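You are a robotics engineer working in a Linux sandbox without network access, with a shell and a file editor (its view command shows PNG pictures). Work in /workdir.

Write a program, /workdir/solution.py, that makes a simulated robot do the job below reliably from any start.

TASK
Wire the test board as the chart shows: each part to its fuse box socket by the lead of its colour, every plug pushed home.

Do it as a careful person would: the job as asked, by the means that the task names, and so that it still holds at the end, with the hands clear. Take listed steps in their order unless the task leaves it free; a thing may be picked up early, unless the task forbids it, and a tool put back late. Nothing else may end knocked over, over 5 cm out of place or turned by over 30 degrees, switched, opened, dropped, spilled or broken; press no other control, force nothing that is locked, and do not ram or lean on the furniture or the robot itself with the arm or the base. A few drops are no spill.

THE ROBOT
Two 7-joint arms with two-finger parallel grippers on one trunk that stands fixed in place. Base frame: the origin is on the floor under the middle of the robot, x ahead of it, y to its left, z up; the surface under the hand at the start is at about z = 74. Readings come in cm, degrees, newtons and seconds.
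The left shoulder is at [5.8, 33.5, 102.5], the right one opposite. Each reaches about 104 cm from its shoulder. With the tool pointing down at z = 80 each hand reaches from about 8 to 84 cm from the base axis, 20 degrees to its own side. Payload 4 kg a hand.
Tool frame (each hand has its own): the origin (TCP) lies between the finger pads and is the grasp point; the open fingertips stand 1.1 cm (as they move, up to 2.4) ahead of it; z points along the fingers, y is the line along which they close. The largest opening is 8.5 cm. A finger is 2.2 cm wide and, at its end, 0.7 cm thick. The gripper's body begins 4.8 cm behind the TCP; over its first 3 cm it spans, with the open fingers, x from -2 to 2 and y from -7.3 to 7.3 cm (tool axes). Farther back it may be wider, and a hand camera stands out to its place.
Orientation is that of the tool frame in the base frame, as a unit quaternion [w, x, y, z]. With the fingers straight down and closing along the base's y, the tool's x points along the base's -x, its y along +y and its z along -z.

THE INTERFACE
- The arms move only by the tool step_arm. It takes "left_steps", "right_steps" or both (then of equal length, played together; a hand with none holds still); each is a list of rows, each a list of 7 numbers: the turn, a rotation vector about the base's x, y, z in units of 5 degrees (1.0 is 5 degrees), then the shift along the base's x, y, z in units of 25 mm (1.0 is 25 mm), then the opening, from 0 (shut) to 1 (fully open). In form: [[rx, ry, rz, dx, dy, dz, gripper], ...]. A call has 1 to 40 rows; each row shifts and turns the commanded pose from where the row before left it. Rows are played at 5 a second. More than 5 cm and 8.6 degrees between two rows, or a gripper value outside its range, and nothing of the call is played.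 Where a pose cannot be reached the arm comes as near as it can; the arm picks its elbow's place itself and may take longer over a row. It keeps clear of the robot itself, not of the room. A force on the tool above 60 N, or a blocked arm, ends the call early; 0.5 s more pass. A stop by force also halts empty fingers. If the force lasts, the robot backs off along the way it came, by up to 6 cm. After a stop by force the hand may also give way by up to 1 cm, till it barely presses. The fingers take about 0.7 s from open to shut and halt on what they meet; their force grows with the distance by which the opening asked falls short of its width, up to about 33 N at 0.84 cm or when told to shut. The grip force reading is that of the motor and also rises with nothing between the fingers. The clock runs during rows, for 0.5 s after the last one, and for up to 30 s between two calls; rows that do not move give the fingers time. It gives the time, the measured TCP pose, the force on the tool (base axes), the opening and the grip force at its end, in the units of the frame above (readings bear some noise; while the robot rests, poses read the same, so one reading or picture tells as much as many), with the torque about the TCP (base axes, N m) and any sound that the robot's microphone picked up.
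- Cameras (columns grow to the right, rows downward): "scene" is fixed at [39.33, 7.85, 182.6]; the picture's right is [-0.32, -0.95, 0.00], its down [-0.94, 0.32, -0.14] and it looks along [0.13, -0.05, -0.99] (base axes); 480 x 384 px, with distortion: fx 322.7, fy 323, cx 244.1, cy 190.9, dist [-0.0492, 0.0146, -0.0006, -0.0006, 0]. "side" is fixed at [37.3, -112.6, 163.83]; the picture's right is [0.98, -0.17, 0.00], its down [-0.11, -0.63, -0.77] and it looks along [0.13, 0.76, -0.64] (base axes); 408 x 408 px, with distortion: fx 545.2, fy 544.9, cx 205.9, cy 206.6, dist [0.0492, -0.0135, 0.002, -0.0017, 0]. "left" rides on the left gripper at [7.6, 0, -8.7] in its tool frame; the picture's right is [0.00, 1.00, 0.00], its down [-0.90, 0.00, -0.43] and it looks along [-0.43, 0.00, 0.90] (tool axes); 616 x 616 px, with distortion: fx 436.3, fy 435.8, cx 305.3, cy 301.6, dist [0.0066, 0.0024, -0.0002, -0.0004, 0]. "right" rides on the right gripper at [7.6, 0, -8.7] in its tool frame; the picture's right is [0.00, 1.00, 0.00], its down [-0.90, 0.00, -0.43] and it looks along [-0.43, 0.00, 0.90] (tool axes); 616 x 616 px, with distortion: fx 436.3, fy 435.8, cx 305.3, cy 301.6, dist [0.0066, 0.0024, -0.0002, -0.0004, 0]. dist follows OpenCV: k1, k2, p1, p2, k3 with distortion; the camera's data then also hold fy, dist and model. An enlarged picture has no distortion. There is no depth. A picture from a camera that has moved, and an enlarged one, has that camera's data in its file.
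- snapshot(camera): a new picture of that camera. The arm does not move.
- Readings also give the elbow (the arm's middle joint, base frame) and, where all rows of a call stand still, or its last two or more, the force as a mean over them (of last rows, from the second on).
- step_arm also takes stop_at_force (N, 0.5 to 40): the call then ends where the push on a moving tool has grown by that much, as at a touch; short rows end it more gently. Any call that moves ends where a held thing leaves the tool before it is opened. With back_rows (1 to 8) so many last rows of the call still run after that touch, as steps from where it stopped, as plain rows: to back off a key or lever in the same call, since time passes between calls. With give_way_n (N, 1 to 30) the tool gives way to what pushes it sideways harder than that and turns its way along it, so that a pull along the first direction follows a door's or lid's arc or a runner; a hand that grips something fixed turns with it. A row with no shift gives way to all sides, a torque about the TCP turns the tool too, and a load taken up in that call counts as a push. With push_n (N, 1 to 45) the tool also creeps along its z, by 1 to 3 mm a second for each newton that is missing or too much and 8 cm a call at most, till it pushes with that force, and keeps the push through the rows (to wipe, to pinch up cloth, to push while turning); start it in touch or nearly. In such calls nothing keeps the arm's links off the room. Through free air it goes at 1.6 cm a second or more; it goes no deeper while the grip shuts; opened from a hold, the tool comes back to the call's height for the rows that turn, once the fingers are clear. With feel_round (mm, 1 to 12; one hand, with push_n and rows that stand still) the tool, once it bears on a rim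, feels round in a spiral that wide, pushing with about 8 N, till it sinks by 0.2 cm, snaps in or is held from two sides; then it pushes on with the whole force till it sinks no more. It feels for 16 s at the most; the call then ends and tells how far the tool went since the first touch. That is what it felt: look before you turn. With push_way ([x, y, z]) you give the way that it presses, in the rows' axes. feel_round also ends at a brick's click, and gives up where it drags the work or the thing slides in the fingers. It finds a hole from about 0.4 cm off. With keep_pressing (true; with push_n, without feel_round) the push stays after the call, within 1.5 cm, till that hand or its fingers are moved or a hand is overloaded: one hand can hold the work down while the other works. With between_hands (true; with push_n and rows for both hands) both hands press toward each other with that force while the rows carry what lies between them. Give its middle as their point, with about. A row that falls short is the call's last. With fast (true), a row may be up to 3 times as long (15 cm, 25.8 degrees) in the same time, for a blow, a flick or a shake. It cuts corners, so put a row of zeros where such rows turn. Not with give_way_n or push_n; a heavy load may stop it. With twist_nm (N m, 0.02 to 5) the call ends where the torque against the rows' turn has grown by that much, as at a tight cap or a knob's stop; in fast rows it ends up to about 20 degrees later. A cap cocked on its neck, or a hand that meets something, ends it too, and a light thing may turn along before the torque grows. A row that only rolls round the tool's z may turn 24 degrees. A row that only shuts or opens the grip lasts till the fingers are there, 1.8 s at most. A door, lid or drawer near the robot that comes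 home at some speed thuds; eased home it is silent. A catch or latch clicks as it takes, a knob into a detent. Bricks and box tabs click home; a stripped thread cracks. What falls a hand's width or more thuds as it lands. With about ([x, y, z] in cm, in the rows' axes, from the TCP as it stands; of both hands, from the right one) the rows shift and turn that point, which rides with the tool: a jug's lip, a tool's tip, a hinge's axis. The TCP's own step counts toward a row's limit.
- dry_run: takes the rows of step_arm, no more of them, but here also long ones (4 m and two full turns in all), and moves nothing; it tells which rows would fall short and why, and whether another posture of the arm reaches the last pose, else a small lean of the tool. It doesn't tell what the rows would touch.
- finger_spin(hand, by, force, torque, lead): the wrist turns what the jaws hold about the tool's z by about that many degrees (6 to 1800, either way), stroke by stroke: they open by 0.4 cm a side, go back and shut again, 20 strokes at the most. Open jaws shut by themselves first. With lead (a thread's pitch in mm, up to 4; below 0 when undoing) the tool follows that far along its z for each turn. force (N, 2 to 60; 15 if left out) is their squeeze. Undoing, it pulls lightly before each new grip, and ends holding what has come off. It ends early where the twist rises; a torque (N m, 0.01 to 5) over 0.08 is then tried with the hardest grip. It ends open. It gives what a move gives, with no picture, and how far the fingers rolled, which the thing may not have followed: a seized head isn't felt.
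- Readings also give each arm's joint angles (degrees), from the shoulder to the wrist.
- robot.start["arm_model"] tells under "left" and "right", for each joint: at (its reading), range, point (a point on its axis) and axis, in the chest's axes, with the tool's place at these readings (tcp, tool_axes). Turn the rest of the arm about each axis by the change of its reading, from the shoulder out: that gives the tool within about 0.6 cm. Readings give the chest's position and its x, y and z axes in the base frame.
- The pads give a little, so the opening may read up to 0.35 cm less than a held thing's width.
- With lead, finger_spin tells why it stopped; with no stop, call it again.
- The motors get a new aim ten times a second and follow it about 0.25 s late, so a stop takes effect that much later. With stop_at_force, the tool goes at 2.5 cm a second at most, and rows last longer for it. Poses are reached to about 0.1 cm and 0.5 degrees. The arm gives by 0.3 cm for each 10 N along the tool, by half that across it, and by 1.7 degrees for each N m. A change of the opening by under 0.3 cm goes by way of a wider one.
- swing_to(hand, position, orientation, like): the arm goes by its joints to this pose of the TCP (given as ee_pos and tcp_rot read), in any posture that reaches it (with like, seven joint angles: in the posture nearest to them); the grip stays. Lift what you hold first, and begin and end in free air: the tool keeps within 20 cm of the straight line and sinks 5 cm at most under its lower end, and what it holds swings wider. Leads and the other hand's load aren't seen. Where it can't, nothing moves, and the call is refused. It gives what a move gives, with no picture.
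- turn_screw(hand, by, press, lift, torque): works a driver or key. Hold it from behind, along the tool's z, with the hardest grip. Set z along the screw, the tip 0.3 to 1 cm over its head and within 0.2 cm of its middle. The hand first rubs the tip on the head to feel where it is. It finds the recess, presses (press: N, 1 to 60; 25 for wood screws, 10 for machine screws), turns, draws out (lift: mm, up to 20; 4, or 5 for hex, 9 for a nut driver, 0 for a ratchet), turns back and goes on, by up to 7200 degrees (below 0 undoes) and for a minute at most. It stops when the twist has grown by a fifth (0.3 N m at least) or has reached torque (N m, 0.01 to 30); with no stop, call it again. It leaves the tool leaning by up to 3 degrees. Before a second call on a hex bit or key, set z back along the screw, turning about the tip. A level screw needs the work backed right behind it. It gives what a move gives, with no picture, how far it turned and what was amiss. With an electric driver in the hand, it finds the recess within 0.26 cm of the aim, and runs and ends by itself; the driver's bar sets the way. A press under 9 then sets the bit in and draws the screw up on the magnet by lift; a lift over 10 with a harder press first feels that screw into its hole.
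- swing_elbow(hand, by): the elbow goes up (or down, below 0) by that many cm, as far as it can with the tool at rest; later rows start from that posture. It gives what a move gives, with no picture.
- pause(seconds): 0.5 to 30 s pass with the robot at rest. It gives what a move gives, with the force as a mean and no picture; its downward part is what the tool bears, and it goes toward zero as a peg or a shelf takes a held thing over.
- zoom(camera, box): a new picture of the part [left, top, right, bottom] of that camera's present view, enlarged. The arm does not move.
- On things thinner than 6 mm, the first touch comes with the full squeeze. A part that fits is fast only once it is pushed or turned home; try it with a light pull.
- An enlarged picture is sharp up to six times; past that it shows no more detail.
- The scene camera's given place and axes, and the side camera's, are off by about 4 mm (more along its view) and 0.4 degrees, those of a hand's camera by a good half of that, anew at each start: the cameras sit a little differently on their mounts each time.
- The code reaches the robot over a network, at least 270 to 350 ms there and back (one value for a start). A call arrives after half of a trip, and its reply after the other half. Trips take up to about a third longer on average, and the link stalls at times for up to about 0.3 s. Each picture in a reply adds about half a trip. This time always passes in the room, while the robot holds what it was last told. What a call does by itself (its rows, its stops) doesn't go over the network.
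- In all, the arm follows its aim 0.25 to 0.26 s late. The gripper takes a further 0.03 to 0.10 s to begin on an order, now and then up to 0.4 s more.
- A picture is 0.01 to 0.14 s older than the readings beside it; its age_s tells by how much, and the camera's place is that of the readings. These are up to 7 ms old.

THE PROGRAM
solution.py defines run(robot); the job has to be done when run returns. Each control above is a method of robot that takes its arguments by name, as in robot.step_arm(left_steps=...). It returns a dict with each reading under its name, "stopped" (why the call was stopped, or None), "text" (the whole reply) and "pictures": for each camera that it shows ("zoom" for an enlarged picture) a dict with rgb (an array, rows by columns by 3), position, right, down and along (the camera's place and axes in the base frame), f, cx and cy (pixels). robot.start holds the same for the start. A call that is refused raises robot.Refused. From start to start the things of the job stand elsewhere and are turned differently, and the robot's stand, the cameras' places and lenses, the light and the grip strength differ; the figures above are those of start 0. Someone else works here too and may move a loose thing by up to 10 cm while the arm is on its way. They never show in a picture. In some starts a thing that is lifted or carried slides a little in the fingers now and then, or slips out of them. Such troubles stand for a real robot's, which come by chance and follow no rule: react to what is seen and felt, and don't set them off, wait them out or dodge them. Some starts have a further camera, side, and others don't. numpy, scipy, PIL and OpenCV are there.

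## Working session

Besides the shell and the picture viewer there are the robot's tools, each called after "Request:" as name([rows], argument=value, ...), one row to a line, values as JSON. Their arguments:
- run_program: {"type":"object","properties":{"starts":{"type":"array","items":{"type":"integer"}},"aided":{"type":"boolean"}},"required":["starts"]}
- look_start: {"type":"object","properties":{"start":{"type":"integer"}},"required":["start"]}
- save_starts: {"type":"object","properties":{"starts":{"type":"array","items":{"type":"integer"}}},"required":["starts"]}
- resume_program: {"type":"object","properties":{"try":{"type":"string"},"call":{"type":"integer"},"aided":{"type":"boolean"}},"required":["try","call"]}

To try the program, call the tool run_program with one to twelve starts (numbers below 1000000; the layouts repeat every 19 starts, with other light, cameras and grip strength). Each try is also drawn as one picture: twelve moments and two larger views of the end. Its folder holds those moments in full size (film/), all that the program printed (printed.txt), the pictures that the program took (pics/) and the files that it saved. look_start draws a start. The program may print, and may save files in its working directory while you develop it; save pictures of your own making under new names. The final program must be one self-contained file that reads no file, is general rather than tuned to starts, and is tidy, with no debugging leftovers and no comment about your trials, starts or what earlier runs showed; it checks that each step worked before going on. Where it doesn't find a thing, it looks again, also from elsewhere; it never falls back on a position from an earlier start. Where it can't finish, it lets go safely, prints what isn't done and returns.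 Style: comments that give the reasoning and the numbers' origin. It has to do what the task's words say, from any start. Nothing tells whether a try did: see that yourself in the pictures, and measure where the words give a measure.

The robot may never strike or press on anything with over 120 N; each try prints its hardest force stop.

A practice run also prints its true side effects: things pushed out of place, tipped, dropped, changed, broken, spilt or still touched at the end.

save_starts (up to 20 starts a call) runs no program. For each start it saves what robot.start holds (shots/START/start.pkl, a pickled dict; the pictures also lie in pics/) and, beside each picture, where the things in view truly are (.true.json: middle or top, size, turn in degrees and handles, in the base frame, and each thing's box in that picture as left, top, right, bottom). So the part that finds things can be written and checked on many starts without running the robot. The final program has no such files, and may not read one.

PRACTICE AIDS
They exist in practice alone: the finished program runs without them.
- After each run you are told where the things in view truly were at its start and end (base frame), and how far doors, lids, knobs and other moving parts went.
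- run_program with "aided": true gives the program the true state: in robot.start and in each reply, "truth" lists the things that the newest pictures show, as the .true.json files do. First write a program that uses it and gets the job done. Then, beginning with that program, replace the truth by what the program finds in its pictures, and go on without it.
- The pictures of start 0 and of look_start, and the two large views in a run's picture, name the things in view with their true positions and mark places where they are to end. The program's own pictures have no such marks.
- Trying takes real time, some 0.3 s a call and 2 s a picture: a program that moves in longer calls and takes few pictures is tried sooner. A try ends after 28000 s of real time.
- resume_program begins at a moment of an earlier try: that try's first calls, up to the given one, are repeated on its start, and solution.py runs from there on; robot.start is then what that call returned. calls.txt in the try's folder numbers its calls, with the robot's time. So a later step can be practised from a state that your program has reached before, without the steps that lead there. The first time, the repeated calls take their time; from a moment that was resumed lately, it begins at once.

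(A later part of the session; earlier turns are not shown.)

View /workdir/v/d3.png

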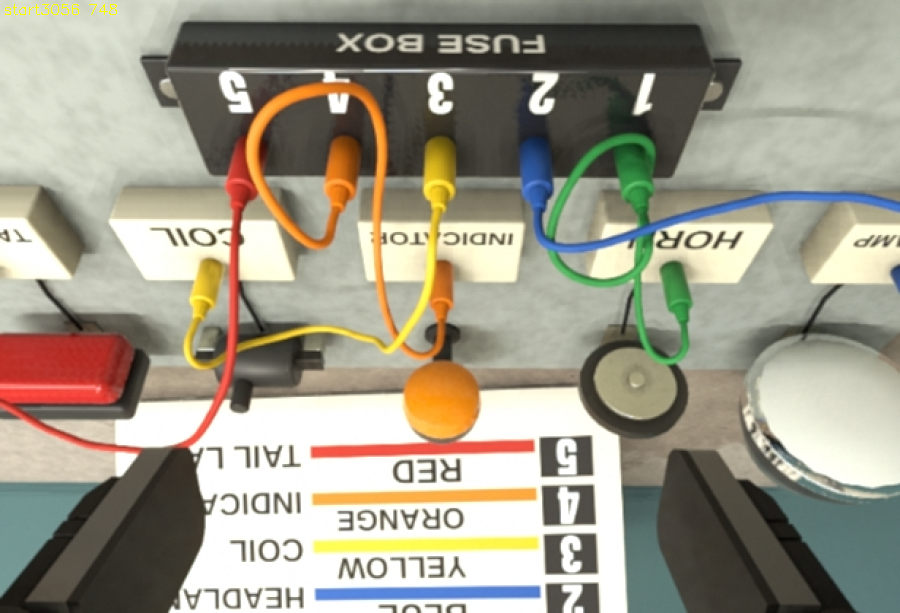

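Request:
run_program(starts=[4018,4021,4022,4023,4024,4026,4027,4025,4020,4011,4013,4016], aided=false)

```text
start 4018: the program ran to its end; ended at 1121 s after 544 calls; force stops 0; side effects: none; picture: runs/026_start4018/film.png
truly, at the start (base frame, cm): blue lead middle [37.2, 22.7, 74.3]; blue bullet plug middle [36.3, 39.9, 74.6], turned -177.0 degrees; blue bullet plug middle [38.2, 5.6, 74.6], turned 4.0 degrees; green lead middle [45.4, -28.4, 74.3]; green bullet plug middle [43.1, -11.4, 74.6], turned 8.0 degrees; green bullet plug middle [47.4, -45.4, 74.6], turned -173.0 degrees; orange lead middle [33.5, 13.5, 74.3]; orange bullet plug middle [34.4, 30.6, 74.6], turned 177.0 degrees; orange bullet plug middle [32.8, -3.7, 74.6], turned -2.0 degrees; yellow lead middle [45.3, 27.3, 74.3]; yellow bullet plug middle [47.6, 44.3, 74.6], turned 172.0 degrees; yellow bullet plug middle [43.1, 10.2, 74.6], turned -7.0 degrees; red lead middle [36.6, -18.3, 74.3]; red bullet plug middle [40.4, -1.6, 74.6], turned -12.0 degrees; red bullet plug middle [32.7, -35.0, 74.6], turned 166.0 degrees; wiring chart middle [86.3, -6.3, 87.3], turned -90.0 degrees
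truly, at the end (base frame, cm): blue lead middle [58.4, 14.8, 81.4]; blue bullet plug middle [51.9, 4.0, 78.9], turned -2.0 degrees; blue bullet plug middle [60.5, 25.0, 78.3], turned 124.0 degrees; green lead middle [61.0, 9.6, 81.4]; green bullet plug middle [51.9, 8.0, 78.9], turned 51.0 degrees; green bullet plug middle [60.5, 12.5, 78.3], turned -167.0 degrees; orange lead middle [60.0, -4.4, 81.0]; orange bullet plug middle [60.5, 0.0, 78.3], turned 61.0 degrees; orange bullet plug middle [51.9, -4.0, 78.9], turned 101.0 degrees; yellow lead middle [60.8, -5.7, 82.2]; yellow bullet plug middle [51.9, 0.0, 78.9], turned -168.0 degrees; red lead middle [58.5, -14.9, 85.7]; red bullet plug middle [51.9, -8.0, 78.9], turned 91.0 degrees; red bullet plug middle [60.5, -25.0, 78.3], turned -172.0 degrees
board at [51.9, 0.01, 74.03], turned 0.1 degrees; sockets fit to 0.10 px
wiring in the order orange, green, yellow, blue, red
orange lead: the hand has no room at the plug
blue lead: no arm has room to take the plug
all five leads are wired

start 4021: the program ran to its end; ended at 1059 s after 517 calls; force stops 0; side effects: none; picture: runs/026_start4021/film.png
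truly, at the start (base frame, cm): blue lead middle [39.2, 8.6, 74.3]; blue bullet plug middle [39.9, 25.7, 74.6], turned -13.0 degrees; blue bullet plug middle [40.9, -8.5, 74.6], turned -176.0 degrees; green lead middle [55.9, -23.8, 74.3]; green bullet plug middle [56.2, -6.6, 74.6], turned -1.0 degrees; green bullet plug middle [55.9, -41.0, 74.6], turned 179.0 degrees; orange lead middle [42.8, 21.0, 74.3]; orange bullet plug middle [42.5, 38.1, 74.6], turned 178.0 degrees; orange bullet plug middle [41.6, 3.9, 74.6], turned -12.0 degrees; yellow lead middle [52.8, 19.7, 74.3]; yellow bullet plug middle [52.9, 36.8, 74.6], turned 179.0 degrees; yellow bullet plug middle [52.8, 2.5, 74.6], turned 1.0 degrees; red lead middle [48.5, -20.4, 74.3]; red bullet plug middle [49.1, -3.2, 74.6], turned -2.0 degrees; red bullet plug middle [47.7, -37.6, 74.6], turned 177.0 degrees
truly, at the end (base frame, cm): blue lead middle [68.3, 9.7, 83.7]; blue bullet plug middle [70.5, 20.1, 78.3], turned 132.0 degrees; blue bullet plug middle [61.9, -1.0, 78.9], turned 174.0 degrees; green lead middle [64.8, 3.3, 80.8]; green bullet plug middle [61.9, 3.0, 78.9], turned 36.0 degrees; green bullet plug middle [70.5, 7.5, 78.3], turned 104.0 degrees; orange lead middle [70.3, -9.0, 81.4]; orange bullet plug middle [70.5, -5.0, 78.3], turned 61.0 degrees; orange bullet plug middle [61.9, -9.0, 78.9], turned 147.0 degrees; yellow lead middle [70.1, -11.0, 81.4]; yellow bullet plug middle [70.5, -17.5, 78.3], turned 135.0 degrees; yellow bullet plug middle [61.9, -5.0, 78.9], turned 162.0 degrees; red lead middle [68.8, -20.6, 85.7]; red bullet plug middle [61.9, -13.0, 78.9], turned 78.0 degrees; red bullet plug middle [70.5, -30.0, 78.3], turned 136.0 degrees
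board at [61.89, -4.96, 74.0], turned 0.1 degrees; sockets fit to 0.09 px
wiring in the order orange, green, yellow, blue, red
orange lead: the hand has no room at the plug
green lead: the hand has no room at the plug
green lead: the fingers have no room at the plug
red lead: no arm has room to take the plug
all five leads are wired

start 4022: the program ran to its end; ended at 988 s after 475 calls; force stops 0; side effects: none; picture: runs/026_start4022/film.png
truly, at the start (base frame, cm): blue lead middle [38.6, 36.8, 74.3]; blue bullet plug middle [39.0, 54.0, 74.6], turned 178.0 degrees; blue bullet plug middle [38.4, 19.7, 74.6], turned 0.0 degrees; green lead middle [35.0, -4.0, 74.3]; green bullet plug middle [37.6, 12.9, 74.6], turned -8.0 degrees; green bullet plug middle [32.3, -21.0, 74.6], turned 171.0 degrees; orange lead middle [32.8, 26.3, 74.3]; orange bullet plug middle [34.4, 43.4, 74.6], turned 174.0 degrees; orange bullet plug middle [31.3, 9.2, 74.6], turned -4.0 degrees; yellow lead middle [43.8, 28.3, 74.3]; yellow bullet plug middle [45.1, 45.5, 74.6], turned 175.0 degrees; yellow bullet plug middle [42.6, 11.2, 74.6], turned -4.0 degrees; red lead middle [43.6, -18.4, 74.3]; red bullet plug middle [38.8, -1.9, 74.6], turned 17.0 degrees; red bullet plug middle [48.3, -35.0, 74.6], turned -165.0 degrees
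truly, at the end (base frame, cm): blue lead middle [58.6, 24.5, 84.0]; blue bullet plug middle [60.5, 35.0, 78.3], turned 104.0 degrees; blue bullet plug middle [51.9, 14.0, 78.9], turned -177.0 degrees; green lead middle [60.5, 19.7, 80.6]; green bullet plug middle [51.9, 18.0, 78.9], turned 45.0 degrees; green bullet plug middle [60.5, 22.5, 78.3], turned 121.0 degrees; orange lead middle [59.4, 4.6, 81.1]; orange bullet plug middle [60.5, 10.0, 78.3], turned 18.0 degrees; orange bullet plug middle [51.9, 6.0, 78.9], turned 100.0 degrees; yellow lead middle [59.3, 2.2, 80.4]; yellow bullet plug middle [60.5, -2.5, 78.3], turned 78.0 degrees; yellow bullet plug middle [51.9, 10.0, 78.9], turned 102.0 degrees; red lead middle [60.1, -5.3, 82.9]; red bullet plug middle [51.9, 2.0, 78.9], turned 97.0 degrees; red bullet plug middle [60.6, -15.1, 78.4], turned 91.0 degrees
board at [51.89, 10.0, 74.05], turned 0.0 degrees; sockets fit to 0.11 px
wiring in the order orange, yellow, red, green, blue
orange lead: the hand has no room at the plug
all five leads are wired

start 4023: the program ran to its end; ended at 1010 s after 502 calls; force stops 0; side effects: none; picture: runs/026_start4023/film.png
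truly, at the start (base frame, cm): blue lead middle [51.2, 30.4, 74.3]; blue bullet plug middle [53.8, 47.3, 74.6], turned 171.0 degrees; blue bullet plug middle [48.6, 13.4, 74.6], turned -8.0 degrees; green lead middle [41.7, -21.3, 74.3]; green bullet plug middle [36.8, -4.8, 74.6], turned 16.0 degrees; green bullet plug middle [47.1, -37.6, 74.6], turned -164.0 degrees; orange lead middle [36.9, 21.5, 74.3]; orange bullet plug middle [35.4, 38.6, 74.6], turned -176.0 degrees; orange bullet plug middle [38.4, 4.4, 74.6], turned 6.0 degrees; yellow lead middle [46.9, 22.7, 74.3]; yellow bullet plug middle [49.6, 39.7, 74.6], turned 171.0 degrees; yellow bullet plug middle [44.3, 5.7, 74.6], turned -8.0 degrees; red lead middle [42.7, -20.7, 74.4]; red bullet plug middle [45.0, -3.8, 74.6], turned 174.0 degrees; red bullet plug middle [41.1, -37.7, 74.6], turned 0.0 degrees
truly, at the end (base frame, cm): blue lead middle [63.1, 14.5, 85.2]; blue bullet plug middle [65.5, 25.0, 78.3], turned -14.0 degrees; blue bullet plug middle [56.9, 4.0, 78.9], turned -176.0 degrees; green lead middle [57.7, 9.7, 80.3]; green bullet plug middle [56.9, 8.0, 78.9], turned 28.0 degrees; green bullet plug middle [65.5, 12.5, 78.3], turned 70.0 degrees; orange lead middle [65.4, -3.9, 81.7]; orange bullet plug middle [65.5, 0.0, 78.3], turned 63.0 degrees; orange bullet plug middle [56.9, -4.0, 78.9], turned 159.0 degrees; yellow lead middle [62.7, -8.8, 80.5]; yellow bullet plug middle [65.6, -12.5, 78.4], turned 32.0 degrees; yellow bullet plug middle [56.9, 0.0, 78.9], turned 124.0 degrees; red lead middle [64.8, -14.3, 83.5]; red bullet plug middle [56.9, -8.0, 78.9], turned 80.0 degrees; red bullet plug middle [65.5, -25.0, 78.3], turned -161.0 degrees
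board at [56.93, 0.02, 74.05], turned -0.1 degrees; sockets fit to 0.13 px
wiring in the order orange, yellow, red, green, blue
all five leads are wired

start 4024: the program ran to its end; ended at 1193 s after 588 calls; force stops 0; side effects: none; picture: runs/026_start4024/film.png
truly, at the start (base frame, cm): blue lead middle [36.2, 14.2, 74.3]; blue bullet plug middle [39.9, 31.0, 74.6], turned 167.0 degrees; blue bullet plug middle [32.6, -2.5, 74.6], turned -12.0 degrees; green lead middle [44.9, -19.2, 74.3]; green bullet plug middle [43.1, -2.2, 74.7], turned 8.0 degrees; green bullet plug middle [47.0, -36.3, 74.7], turned -178.0 degrees; orange lead middle [40.7, 22.6, 74.3]; orange bullet plug middle [46.6, 38.8, 74.6], turned 160.0 degrees; orange bullet plug middle [35.0, 6.4, 74.6], turned -19.0 degrees; yellow lead middle [40.9, 27.2, 74.4]; yellow bullet plug middle [40.5, 44.4, 74.6], turned -179.0 degrees; yellow bullet plug middle [41.7, 10.1, 74.6], turned 1.0 degrees; red lead middle [41.7, -28.0, 74.3]; red bullet plug middle [46.8, -11.6, 75.0], turned -11.0 degrees; red bullet plug middle [37.4, -44.7, 74.7], turned 164.0 degrees; wiring chart middle [88.4, -3.4, 87.3], turned -87.0 degrees
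truly, at the end (base frame, cm): blue lead middle [57.5, 14.8, 85.2]; blue bullet plug middle [60.5, 25.0, 78.3], turned 2.0 degrees; blue bullet plug middle [51.9, 4.0, 78.9], turned -176.0 degrees; green lead middle [59.4, 6.7, 82.4]; green bullet plug middle [51.9, 8.0, 78.9], turned 51.0 degrees; green bullet plug middle [60.5, 12.5, 78.3], turned 23.0 degrees; orange lead middle [60.4, -3.4, 84.6]; orange bullet plug middle [60.5, 0.0, 78.3], turned -1.0 degrees; orange bullet plug middle [51.9, -4.0, 78.9], turned -179.0 degrees; yellow lead middle [56.5, -3.9, 83.0]; yellow bullet plug middle [60.5, -12.5, 78.3], turned 23.0 degrees; yellow bullet plug middle [51.9, 0.0, 78.9], turned 102.0 degrees; red lead middle [59.8, -15.3, 83.4]; red bullet plug middle [51.9, -8.0, 78.9], turned 100.0 degrees; red bullet plug middle [60.5, -25.0, 78.3], turned 101.0 degrees
board at [51.9, 0.01, 74.02], turned 0.1 degrees; sockets fit to 0.09 px
wiring in the order yellow, red, orange, green, blue
red lead: the hand has no room at the plug
red lead: a cable lies too close to the plug
orange lead: a cable lies too close to the plug
green lead: the hand has no room at the plug
all five leads are wired

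start 4026: the program ran to its end; ended at 1383 s after 680 calls; force stops 0; side effects: none; picture: runs/026_start4026/film.png
truly, at the start (base frame, cm): blue lead middle [60.8, 7.4, 74.3]; blue bullet plug middle [60.4, 24.6, 74.6], turned -176.0 degrees; blue bullet plug middle [61.3, -9.7, 74.6], turned 2.0 degrees; green lead middle [57.4, -27.0, 74.3]; green bullet plug middle [56.3, -9.8, 74.6], turned 4.0 degrees; green bullet plug middle [58.4, -44.1, 74.6], turned -177.0 degrees; orange lead middle [49.9, 18.4, 74.3]; orange bullet plug middle [50.7, 35.6, 74.6], turned 177.0 degrees; orange bullet plug middle [49.1, 1.3, 74.6], turned -2.0 degrees; yellow lead middle [60.5, 20.6, 74.3]; yellow bullet plug middle [62.6, 37.6, 74.6], turned 172.0 degrees; yellow bullet plug middle [58.6, 3.5, 74.6], turned -6.0 degrees; red lead middle [47.8, -24.7, 74.3]; red bullet plug middle [49.3, -7.6, 74.6], turned -5.0 degrees; red bullet plug middle [46.2, -41.8, 74.6], turned 174.0 degrees
truly, at the end (base frame, cm): blue lead middle [73.4, 9.7, 83.6]; blue bullet plug middle [75.5, 20.0, 78.3], turned 139.0 degrees; blue bullet plug middle [66.9, -1.0, 78.9], turned 174.0 degrees; green lead middle [75.5, 4.0, 80.6]; green bullet plug middle [66.9, 3.0, 78.9], turned 53.0 degrees; green bullet plug middle [75.6, 7.5, 78.3], turned 62.0 degrees; orange lead middle [75.5, -8.7, 81.4]; orange bullet plug middle [75.6, -5.0, 78.4], turned 84.0 degrees; orange bullet plug middle [66.9, -9.0, 78.9], turned 152.0 degrees; yellow lead middle [67.8, -10.3, 82.8]; yellow bullet plug middle [66.9, -5.0, 78.9], turned -176.0 degrees; red lead middle [73.5, -20.9, 86.0]; red bullet plug middle [66.9, -13.0, 78.9], turned 7.0 degrees; red bullet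 plug middle [75.5, -30.0, 78.3], turned 157.0 degrees
board at [66.91, -4.97, 74.03], turned -0.0 degrees; sockets fit to 0.11 px
wiring in the order green, blue, orange, yellow, red
blue lead: the hand has no room at the plug
blue lead: the fingers have no room at the plug
blue lead: a cable lies too close to the plug
orange lead: no arm has room to take the plug
yellow lead: a swing was stopped: stopped (left hand): the held thing left the tool; the commanded pose is now the measured one
yellow lead: no arm has room to take the plug
yellow lead: no arm has room to take the plug
yellow lead: no arm has room to take the plug
all five leads are wired

start 4027: the program ran to its end; ended at 1017 s after 498 calls; force stops 0; side effects: none; picture: runs/026_start4027/film.png
truly, at the start (base frame, cm): blue lead middle [47.3, 11.6, 74.3]; blue bullet plug middle [46.5, 28.7, 74.6], turned -178.0 degrees; blue bullet plug middle [48.3, -5.6, 74.6], turned 4.0 degrees; green lead middle [53.7, -35.2, 74.3]; green bullet plug middle [51.9, -18.1, 74.6], turned 6.0 degrees; green bullet plug middle [55.4, -52.3, 74.6], turned -175.0 degrees; orange lead middle [42.3, 16.2, 74.3]; orange bullet plug middle [42.1, 33.4, 74.6], turned -180.0 degrees; orange bullet plug middle [42.7, -0.9, 74.6], turned 2.0 degrees; yellow lead middle [54.3, 8.7, 74.3]; yellow bullet plug middle [54.8, 25.8, 74.6], turned 178.0 degrees; yellow bullet plug middle [53.9, -8.5, 74.6], turned -1.0 degrees; red lead middle [45.3, -33.4, 74.3]; red bullet plug middle [41.3, -16.7, 74.6], turned 14.0 degrees; red bullet plug middle [49.2, -50.1, 74.6], turned -167.0 degrees
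truly, at the end (base frame, cm): blue lead middle [68.3, 4.7, 84.2]; blue bullet plug middle [70.5, 15.0, 78.3], turned 110.0 degrees; blue bullet plug middle [61.9, -6.0, 78.9], turned -176.0 degrees; green lead middle [65.0, -3.7, 84.4]; green bullet plug middle [61.9, -2.0, 78.9], turned 52.0 degrees; green bullet plug middle [70.5, 2.5, 78.3], turned 70.0 degrees; orange lead middle [70.5, -14.3, 82.8]; orange bullet plug middle [70.5, -10.0, 78.3], turned 49.0 degrees; orange bullet plug middle [61.9, -14.0, 78.9], turned 143.0 degrees; yellow lead middle [67.8, -13.3, 85.2]; yellow bullet plug middle [70.5, -22.5, 78.3], turned 145.0 degrees; yellow bullet plug middle [61.9, -10.0, 78.9], turned 146.0 degrees; red lead middle [69.7, -24.7, 84.0]; red bullet plug middle [61.9, -18.0, 78.9], turned 82.0 degrees; red bullet plug middle [70.5, -35.0, 78.3], turned -174.0 degrees
board at [61.93, -9.99, 74.01], turned -0.1 degrees; sockets fit to 0.11 px
wiring in the order orange, green, yellow, blue, red
orange lead: the hand has no room at the plug
yellow lead: the hand has no room at the plug
all five leads are wired

start 4025: the program ran to its end; ended at 1278 s after 648 calls; force stops 0; side effects: none; picture: runs/026_start4025/film.png
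truly, at the start (base frame, cm): blue lead middle [46.1, 14.8, 74.3]; blue bullet plug middle [46.5, 32.0, 74.6], turned -1.0 degrees; blue bullet plug middle [45.6, -2.3, 74.6], turned 178.0 degrees; green lead middle [42.8, -33.6, 74.3]; green bullet plug middle [43.0, -16.4, 74.6], turned 0.0 degrees; green bullet plug middle [42.5, -50.7, 74.6], turned 178.0 degrees; orange lead middle [32.4, 1.0, 74.3]; orange bullet plug middle [34.5, 18.0, 74.6], turned 173.0 degrees; orange bullet plug middle [30.6, -16.1, 74.6], turned -4.0 degrees; yellow lead middle [40.6, 9.5, 74.3]; yellow bullet plug middle [44.3, 26.2, 74.6], turned -9.0 degrees; yellow bullet plug middle [35.9, -7.1, 74.6], turned 161.0 degrees; red lead middle [33.2, -25.8, 74.3]; red bullet plug middle [32.0, -8.7, 74.6], turned 2.0 degrees; red bullet plug middle [34.6, -42.9, 74.6], turned -176.0 degrees; wiring chart middle [89.8, -16.1, 87.3], turned -85.0 degrees
truly, at the end (base frame, cm): blue lead middle [54.0, 6.5, 81.9]; blue bullet plug middle [51.9, -5.9, 78.9], turned 8.0 degrees; blue bullet plug middle [60.5, 15.0, 78.3], turned -54.0 degrees; green lead middle [54.8, -1.5, 80.7]; green bullet plug middle [51.9, -2.0, 78.9], turned 97.0 degrees; green bullet plug middle [60.5, 2.5, 78.3], turned 131.0 degrees; orange lead middle [60.7, -13.8, 81.7]; orange bullet plug middle [60.5, -10.0, 78.3], turned 57.0 degrees; orange bullet plug middle [51.9, -14.0, 78.9], turned 179.0 degrees; yellow lead middle [59.4, -17.6, 80.8]; yellow bullet plug middle [60.5, -22.5, 78.3], turned 56.0 degrees; yellow bullet plug middle [51.9, -10.0, 78.9], turned -178.0 degrees; red lead middle [58.5, -24.9, 85.6]; red bullet plug middle [51.9, -18.0, 78.9], turned 90.0 degrees; red bullet plug middle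 [60.5, -35.0, 78.3], turned -169.0 degrees
board at [51.9, -9.99, 74.02], turned -0.0 degrees; sockets fit to 0.09 px
wiring in the order green, blue, orange, yellow, red
blue lead: the hand has no room at the plug
blue lead: the fingers have no room at the plug
blue lead: no arm has room to take the plug
blue lead: the hand has no room at the plug
blue lead: the fingers have no room at the plug
orange lead: a cable lies too close to the plug
orange lead: the hand has no room at the plug
all five leads are wired

start 4020: the program ran to its end; ended at 1370 s after 641 calls; force stops 0; side effects: none; picture: runs/026_start4020/film.png
truly, at the start (base frame, cm): blue lead middle [35.8, 31.7, 74.4]; blue bullet plug middle [42.1, 47.6, 74.6], turned 159.0 degrees; blue bullet plug middle [32.7, 15.3, 74.6], turned 0.0 degrees; green lead middle [37.5, -10.6, 74.3]; green bullet plug middle [38.6, 6.5, 74.6], turned -3.0 degrees; green bullet plug middle [36.3, -27.8, 74.6], turned 175.0 degrees; orange lead middle [26.0, 26.2, 74.3]; orange bullet plug middle [25.4, 43.3, 74.6], turned -178.0 degrees; orange bullet plug middle [26.8, 9.0, 74.6], turned 3.0 degrees; yellow lead middle [36.2, 33.7, 74.3]; yellow bullet plug middle [36.6, 50.7, 74.6], turned 166.0 degrees; yellow bullet plug middle [40.0, 17.1, 74.6], turned 19.0 degrees; red lead middle [29.4, -13.4, 74.3]; red bullet plug middle [30.6, 3.7, 74.6], turned -4.0 degrees; red bullet plug middle [28.0, -30.6, 74.6], turned 175.0 degrees
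truly, at the end (base frame, cm): blue lead middle [51.6, 27.2, 80.9]; blue bullet plug middle [55.5, 35.0, 78.3], turned 161.0 degrees; blue bullet plug middle [47.0, 14.1, 78.9], turned -136.0 degrees; green lead middle [51.5, 16.1, 81.6]; green bullet plug middle [46.9, 18.0, 78.9], turned 81.0 degrees; green bullet plug middle [55.5, 22.5, 78.3], turned 33.0 degrees; orange lead middle [55.3, 6.3, 81.6]; orange bullet plug middle [55.5, 10.0, 78.3], turned 18.0 degrees; orange bullet plug middle [46.9, 6.0, 78.9], turned -123.0 degrees; yellow lead middle [54.6, 2.9, 80.6]; yellow bullet plug middle [55.5, -2.5, 78.3], turned 49.0 degrees; yellow bullet plug middle [46.9, 10.0, 78.9], turned -160.0 degrees; red lead middle [54.5, -6.7, 82.9]; red bullet plug middle [46.9, 2.0, 78.9], turned 5.0 degrees; red bullet plug middle [55.5, -15.1, 78.3], turned 50.0 degrees
board at [46.93, 9.95, 74.06], turned 0.0 degrees; sockets fit to 0.12 px
wiring in the order green, blue, orange, yellow, red
blue lead: the hand has no room at the plug
orange lead: no arm has room to take the plug
yellow lead: the hand has no room at the plug
yellow lead: the fingers have no room at the plug
all five leads are wired

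start 4011: the program ran to its end; ended at 1098 s after 547 calls; force stops 0; side effects: none; picture: runs/026_start4011/film.png
truly, at the start (base frame, cm): blue lead middle [40.5, 9.6, 74.6]; blue bullet plug middle [50.1, 23.4, 74.7], turned 134.0 degrees; blue bullet plug middle [36.8, -6.6, 74.6], turned -1.0 degrees; green lead middle [44.9, -36.9, 74.3]; green bullet plug middle [42.2, -20.0, 74.6], turned 10.0 degrees; green bullet plug middle [47.5, -53.9, 74.6], turned -172.0 degrees; orange lead middle [38.0, 21.2, 74.3]; orange bullet plug middle [37.5, 38.2, 74.6], turned -177.0 degrees; orange bullet plug middle [39.6, 4.3, 74.6], turned 10.0 degrees; yellow lead middle [45.6, 10.7, 74.3]; yellow bullet plug middle [45.3, 27.9, 74.6], turned -178.0 degrees; yellow bullet plug middle [46.3, -6.5, 74.6], turned 3.0 degrees; red lead middle [38.7, -36.6, 74.3]; red bullet plug middle [37.1, -19.6, 74.6], turned 6.0 degrees; red bullet plug middle [40.1, -53.8, 74.6], turned -175.0 degrees
truly, at the end (base frame, cm): blue lead middle [58.3, 4.5, 84.6]; blue bullet plug middle [60.5, 15.0, 78.3], turned 94.0 degrees; blue bullet plug middle [51.9, -6.0, 78.9], turned -154.0 degrees; green lead middle [58.9, -2.0, 83.0]; green bullet plug middle [51.9, -2.0, 78.9], turned 98.0 degrees; green bullet plug middle [60.6, 2.5, 78.3], turned 166.0 degrees; orange lead middle [60.5, -13.8, 81.2]; orange bullet plug middle [60.6, -10.0, 78.3], turned 82.0 degrees; orange bullet plug middle [51.9, -14.0, 78.9], turned 139.0 degrees; yellow lead middle [59.5, -17.1, 80.7]; yellow bullet plug middle [60.5, -22.5, 78.3], turned 77.0 degrees; yellow bullet plug middle [51.9, -10.0, 78.9], turned -178.0 degrees; red lead middle [59.5, -25.3, 84.7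]; red bullet plug middle [51.9, -18.0, 78.9], turned 98.0 degrees; red bullet plug middle [60.5, -35.0, 78.3], turned 66.0 degrees
board at [51.9, -9.99, 74.09], turned 0.0 degrees; sockets fit to 0.13 px
wiring in the order green, blue, orange, yellow, red
orange lead: the hand has no room at the plug
yellow lead: the hand has no room at the plug
yellow lead: the fingers have no room at the plug
all five leads are wired

start 4013: the program ran to its end; ended at 1267 s after 660 calls; force stops 0; side effects: none; picture: runs/026_start4013/film.png
truly, at the start (base frame, cm): blue lead middle [51.9, 29.3, 74.3]; blue bullet plug middle [54.6, 46.3, 74.6], turned -8.0 degrees; blue bullet plug middle [48.4, 12.5, 74.6], turned 166.0 degrees; green lead middle [46.5, -23.9, 74.3]; green bullet plug middle [51.6, -7.5, 74.6], turned -17.0 degrees; green bullet plug middle [41.2, -40.2, 74.6], turned 162.0 degrees; orange lead middle [40.9, 23.8, 74.3]; orange bullet plug middle [39.6, 40.9, 74.6], turned -176.0 degrees; orange bullet plug middle [42.4, 6.7, 74.6], turned 5.0 degrees; yellow lead middle [51.0, 18.4, 74.4]; yellow bullet plug middle [51.2, 35.5, 74.6], turned -1.0 degrees; yellow bullet plug middle [50.3, 1.3, 74.6], turned 178.0 degrees; red lead middle [45.6, -12.2, 74.3]; red bullet plug middle [45.7, 5.0, 74.6], turned -1.0 degrees; red bullet plug middle [45.3, -29.3, 74.6], turned 178.0 degrees
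truly, at the end (base frame, cm): blue lead middle [67.9, 14.7, 85.1]; blue bullet plug middle [70.5, 25.0, 78.3], turned -10.0 degrees; blue bullet plug middle [61.9, 4.0, 78.9], turned -176.0 degrees; green lead middle [69.0, 13.2, 80.5]; green bullet plug middle [61.9, 8.0, 78.9], turned 28.0 degrees; green bullet plug middle [70.6, 12.5, 78.4], turned 126.0 degrees; orange lead middle [70.4, -3.5, 81.3]; orange bullet plug middle [70.5, 0.0, 78.3], turned 77.0 degrees; orange bullet plug middle [61.9, -4.0, 78.9], turned 158.0 degrees; yellow lead middle [69.6, -6.1, 81.4]; yellow bullet plug middle [70.5, -12.5, 78.3], turned 174.0 degrees; yellow bullet plug middle [61.9, 0.0, 78.9], turned 161.0 degrees; red lead middle [67.9, -15.6, 86.4]; red bullet plug middle [61.9, -8.0, 78.9], turned 5.0 degrees; red bullet plug middle [70.5, -25.0, 78.3], turned 175.0 degrees
board at [61.95, 0.04, 74.01], turned -0.1 degrees; sockets fit to 0.15 px
wiring in the order orange, yellow, red, green, blue
yellow lead: the plug did not snap home
red lead: a cable lies too close to the plug
all five leads are wired

start 4016: the program ran to its end; ended at 1361 s after 642 calls; force stops 0; side effects: none; picture: runs/026_start4016/film.png
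truly, at the start (base frame, cm): blue lead middle [34.5, 16.5, 74.3]; blue bullet plug middle [34.6, 33.7, 74.6], turned 179.0 degrees; blue bullet plug middle [34.5, -0.6, 74.6], turned 0.0 degrees; green lead middle [50.3, -26.9, 74.3]; green bullet plug middle [46.4, -10.2, 74.6], turned 14.0 degrees; green bullet plug middle [54.2, -43.6, 74.6], turned -167.0 degrees; orange lead middle [39.2, 23.6, 74.3]; orange bullet plug middle [38.6, 40.8, 74.6], turned -178.0 degrees; orange bullet plug middle [39.9, 6.4, 74.6], turned 3.0 degrees; yellow lead middle [49.2, 24.5, 74.3]; yellow bullet plug middle [53.7, 41.0, 74.6], turned 158.0 degrees; yellow bullet plug middle [45.5, 7.7, 74.6], turned -14.0 degrees; red lead middle [50.0, -17.4, 74.4]; red bullet plug middle [46.8, -0.6, 74.6], turned 12.0 degrees; red bullet plug middle [53.6, -34.1, 74.7], turned -156.0 degrees
truly, at the end (base frame, cm): blue lead middle [62.6, 14.9, 85.1]; blue bullet plug middle [65.5, 25.0, 78.3], turned 19.0 degrees; blue bullet plug middle [57.0, 4.0, 78.9], turned -162.0 degrees; green lead middle [58.3, 9.7, 80.1]; green bullet plug middle [56.9, 8.0, 78.9], turned 38.0 degrees; green bullet plug middle [65.6, 12.5, 78.4], turned 80.0 degrees; orange lead middle [65.2, -4.7, 81.7]; orange bullet plug middle [65.5, 0.0, 78.3], turned 67.0 degrees; orange bullet plug middle [56.9, -4.0, 78.9], turned 100.0 degrees; yellow lead middle [64.2, -3.5, 82.5]; yellow bullet plug middle [65.6, -12.4, 78.4], turned 13.0 degrees; yellow bullet plug middle [56.9, 0.0, 78.9], turned 104.0 degrees; red lead middle [64.6, -15.5, 80.8]; red bullet plug middle [56.9, -8.0, 78.9], turned 96.0 degrees; red bullet plug middle [65.5, -25.0, 78.3], turned -136.0 degrees
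board at [56.9, 0.06, 74.04], turned -0.1 degrees; sockets fit to 0.13 px
wiring in the order orange, yellow, red, green, blue
orange lead: the hand has no room at the plug
red lead: the hand has no room at the plug
all five leads are wired
```

```bash
cd /workdir; cmp solution.py runs/026_start4026/solution.py && echo "solution.py is the tested file"; for r in runs/026_*; do echo "$r thud:$(grep -c -i thud $r/calls.txt) pop:$(grep -c -i pop $r/calls.txt) left:$(grep -c 'left the tool' $r/calls.txt)"; done; tail -32 runs/026_start4018/calls.txt | cut -c1-130; ls runs/026_start4018/pics | grep png | tail -16; ls runs/026_start4026/pics | grep png | tail -16; grep -n -B2 -A2 'left the tool' runs/026_start4026/calls.txt | cut -c1-220
```

```text
solution.py is the tested file
runs/026_start4011 thud:0 pop:0 left:0
runs/026_start4013 thud:0 pop:0 left:0
runs/026_start4016 thud:0 pop:0 left:0
runs/026_start4018 thud:0 pop:0 left:0
runs/026_start4020 thud:0 pop:0 left:0
runs/026_start4021 thud:0 pop:0 left:0
runs/026_start4022 thud:0 pop:0 left:0
runs/026_start4023 thud:0 pop:0 left:0
runs/026_start4024 thud:0 pop:0 left:0
runs/026_start4025 thud:0 pop:0 left:0
runs/026_start4026 thud:0 pop:0 left:0
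runs/026_start4027 thud:0 pop:0 left:0
510 1056.4 s step_arm
511 1057.5 s step_arm
512 1059.1 s step_arm
513 1061.7 s step_arm
514 1063.5 s step_arm
515 1065.4 s step_arm
516 1067.0 s step_arm
517 1068.7 s step_arm
518 1073.0 s swing_to
519 1078.1 s swing_to
520 1079.4 s swing_to
521 1079.7 s snapshot
522 1080.2 s zoom
523 1080.8 s zoom
524 1081.3 s zoom
525 1081.9 s zoom
526 1082.5 s zoom
527 1083.2 s zoom
528 1083.7 s zoom
529 1084.3 s zoom
530 1092.8 s swing_to
531 1099.5 s swing_to
532 1103.7 s swing_to
533 1104.1 s snapshot
534 1104.6 s zoom
535 1109.2 s swing_to
536 1113.5 s swing_to
537 1113.8 s snapshot
538 1114.4 s zoom
539 1115.7 s step_arm
540 1116.7 s step_arm
541 1121.0 s swing_to
557_zoom.png
562_zoom.png
565_zoom.png
579_right.png
580_zoom.png
581_zoom.png
582_zoom.png
583_zoom.png
584_zoom.png
585_zoom.png
586_zoom.png
587_zoom.png
591_left.png
592_zoom.png
595_right.png
596_zoom.png
701_zoom.png
705_zoom.png
717_right.png
718_zoom.png
719_zoom.png
720_zoom.png
721_zoom.png
722_zoom.png
723_zoom.png
724_zoom.png
725_zoom.png
729_left.png
730_zoom.png
735_right.png
736_zoom.png
737_zoom.png
```

```bash
cd /workdir; python3 - <<'EOF'
import cv2,numpy as np
rows=[]
for run,main,zs in (('026_start4018','579_right',range(580,588)),('026_start4026','717_right',range(718,726))):
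    rd=lambda n:cv2.imread(f'runs/{run}/pics/{n}.png')
    big=cv2.resize(cv2.rotate(rd(main),cv2.ROTATE_180)[136:556],(616,420))
    z=[cv2.resize(cv2.rotate(rd(f'{n}_zoom'),cv2.ROTATE_180),(210,210),interpolation=cv2.INTER_AREA) for n in zs]
    row=np.hstack([big,np.vstack([np.hstack(z[:4]),np.hstack(z[4:])])]); cv2.putText(row,run[4:],(4,16),0,.6,(0,255,255),2); rows.append(row)
cv2.imwrite('v/end026.png',np.vstack(rows))
EOF
```

```text
(no output)
```

View /workdir/v/end026.png

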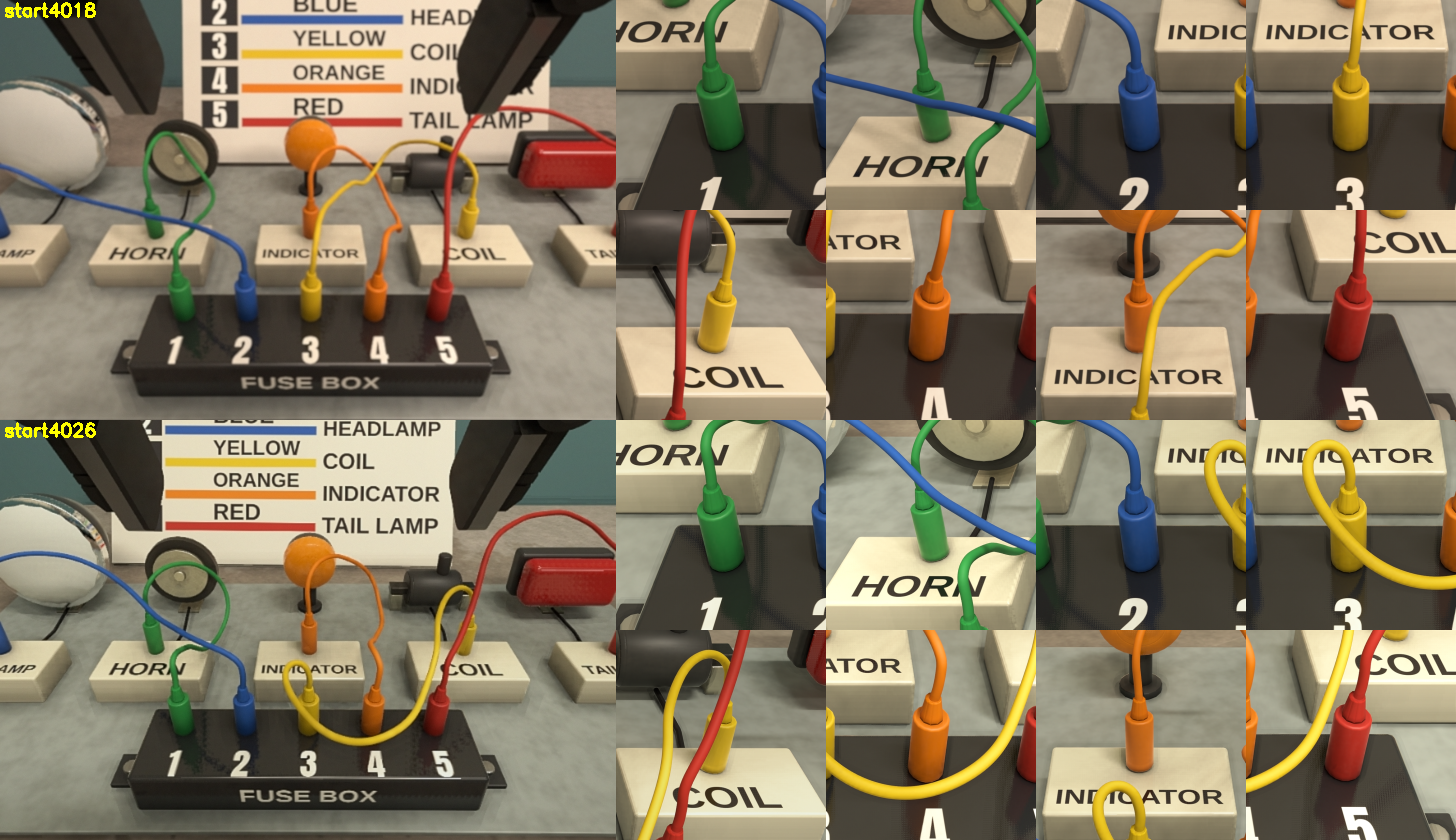

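View /workdir/runs/026_start4026/film.png

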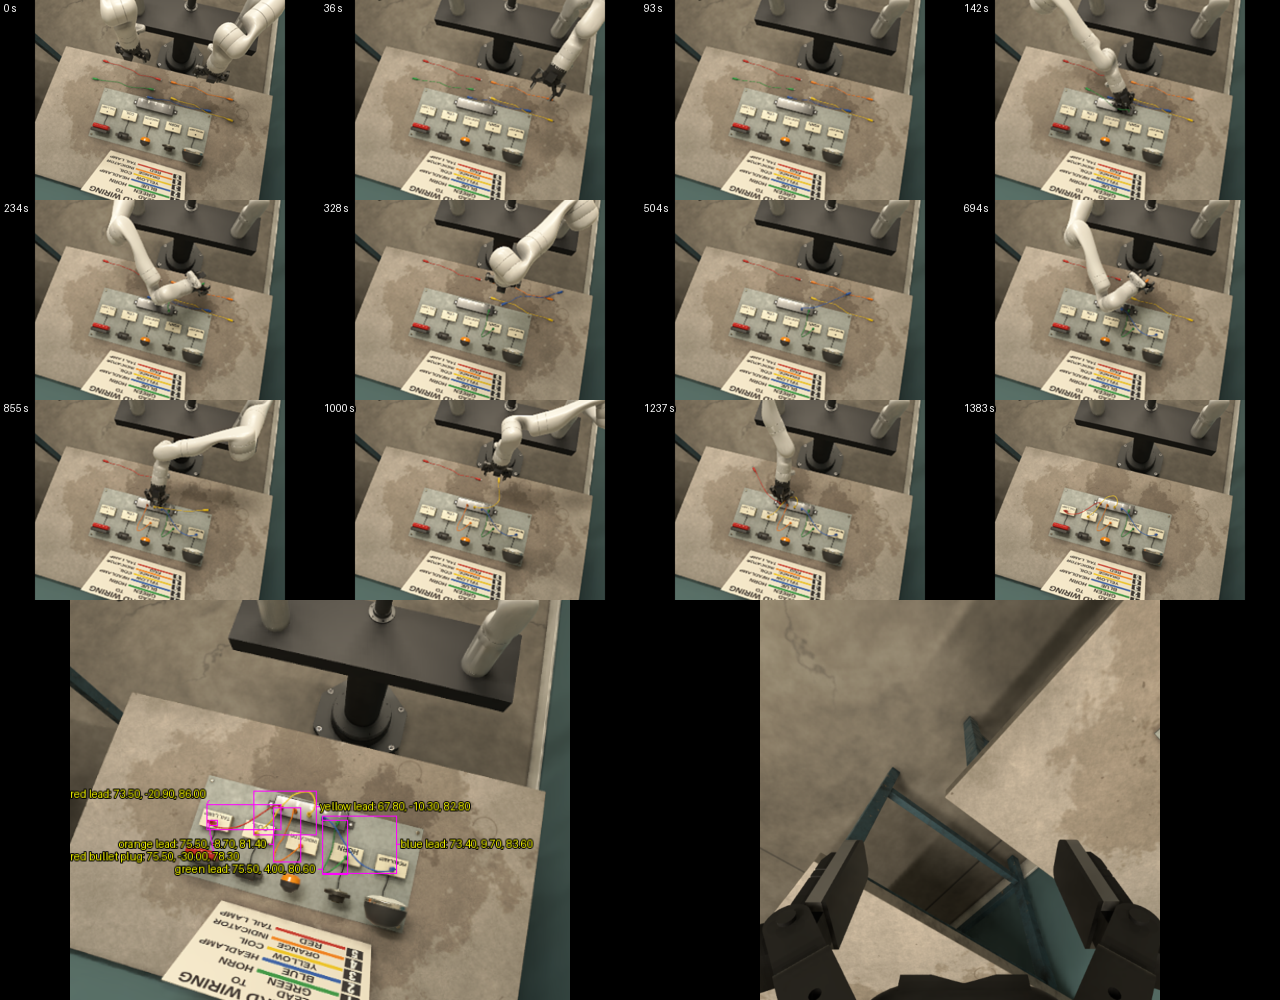

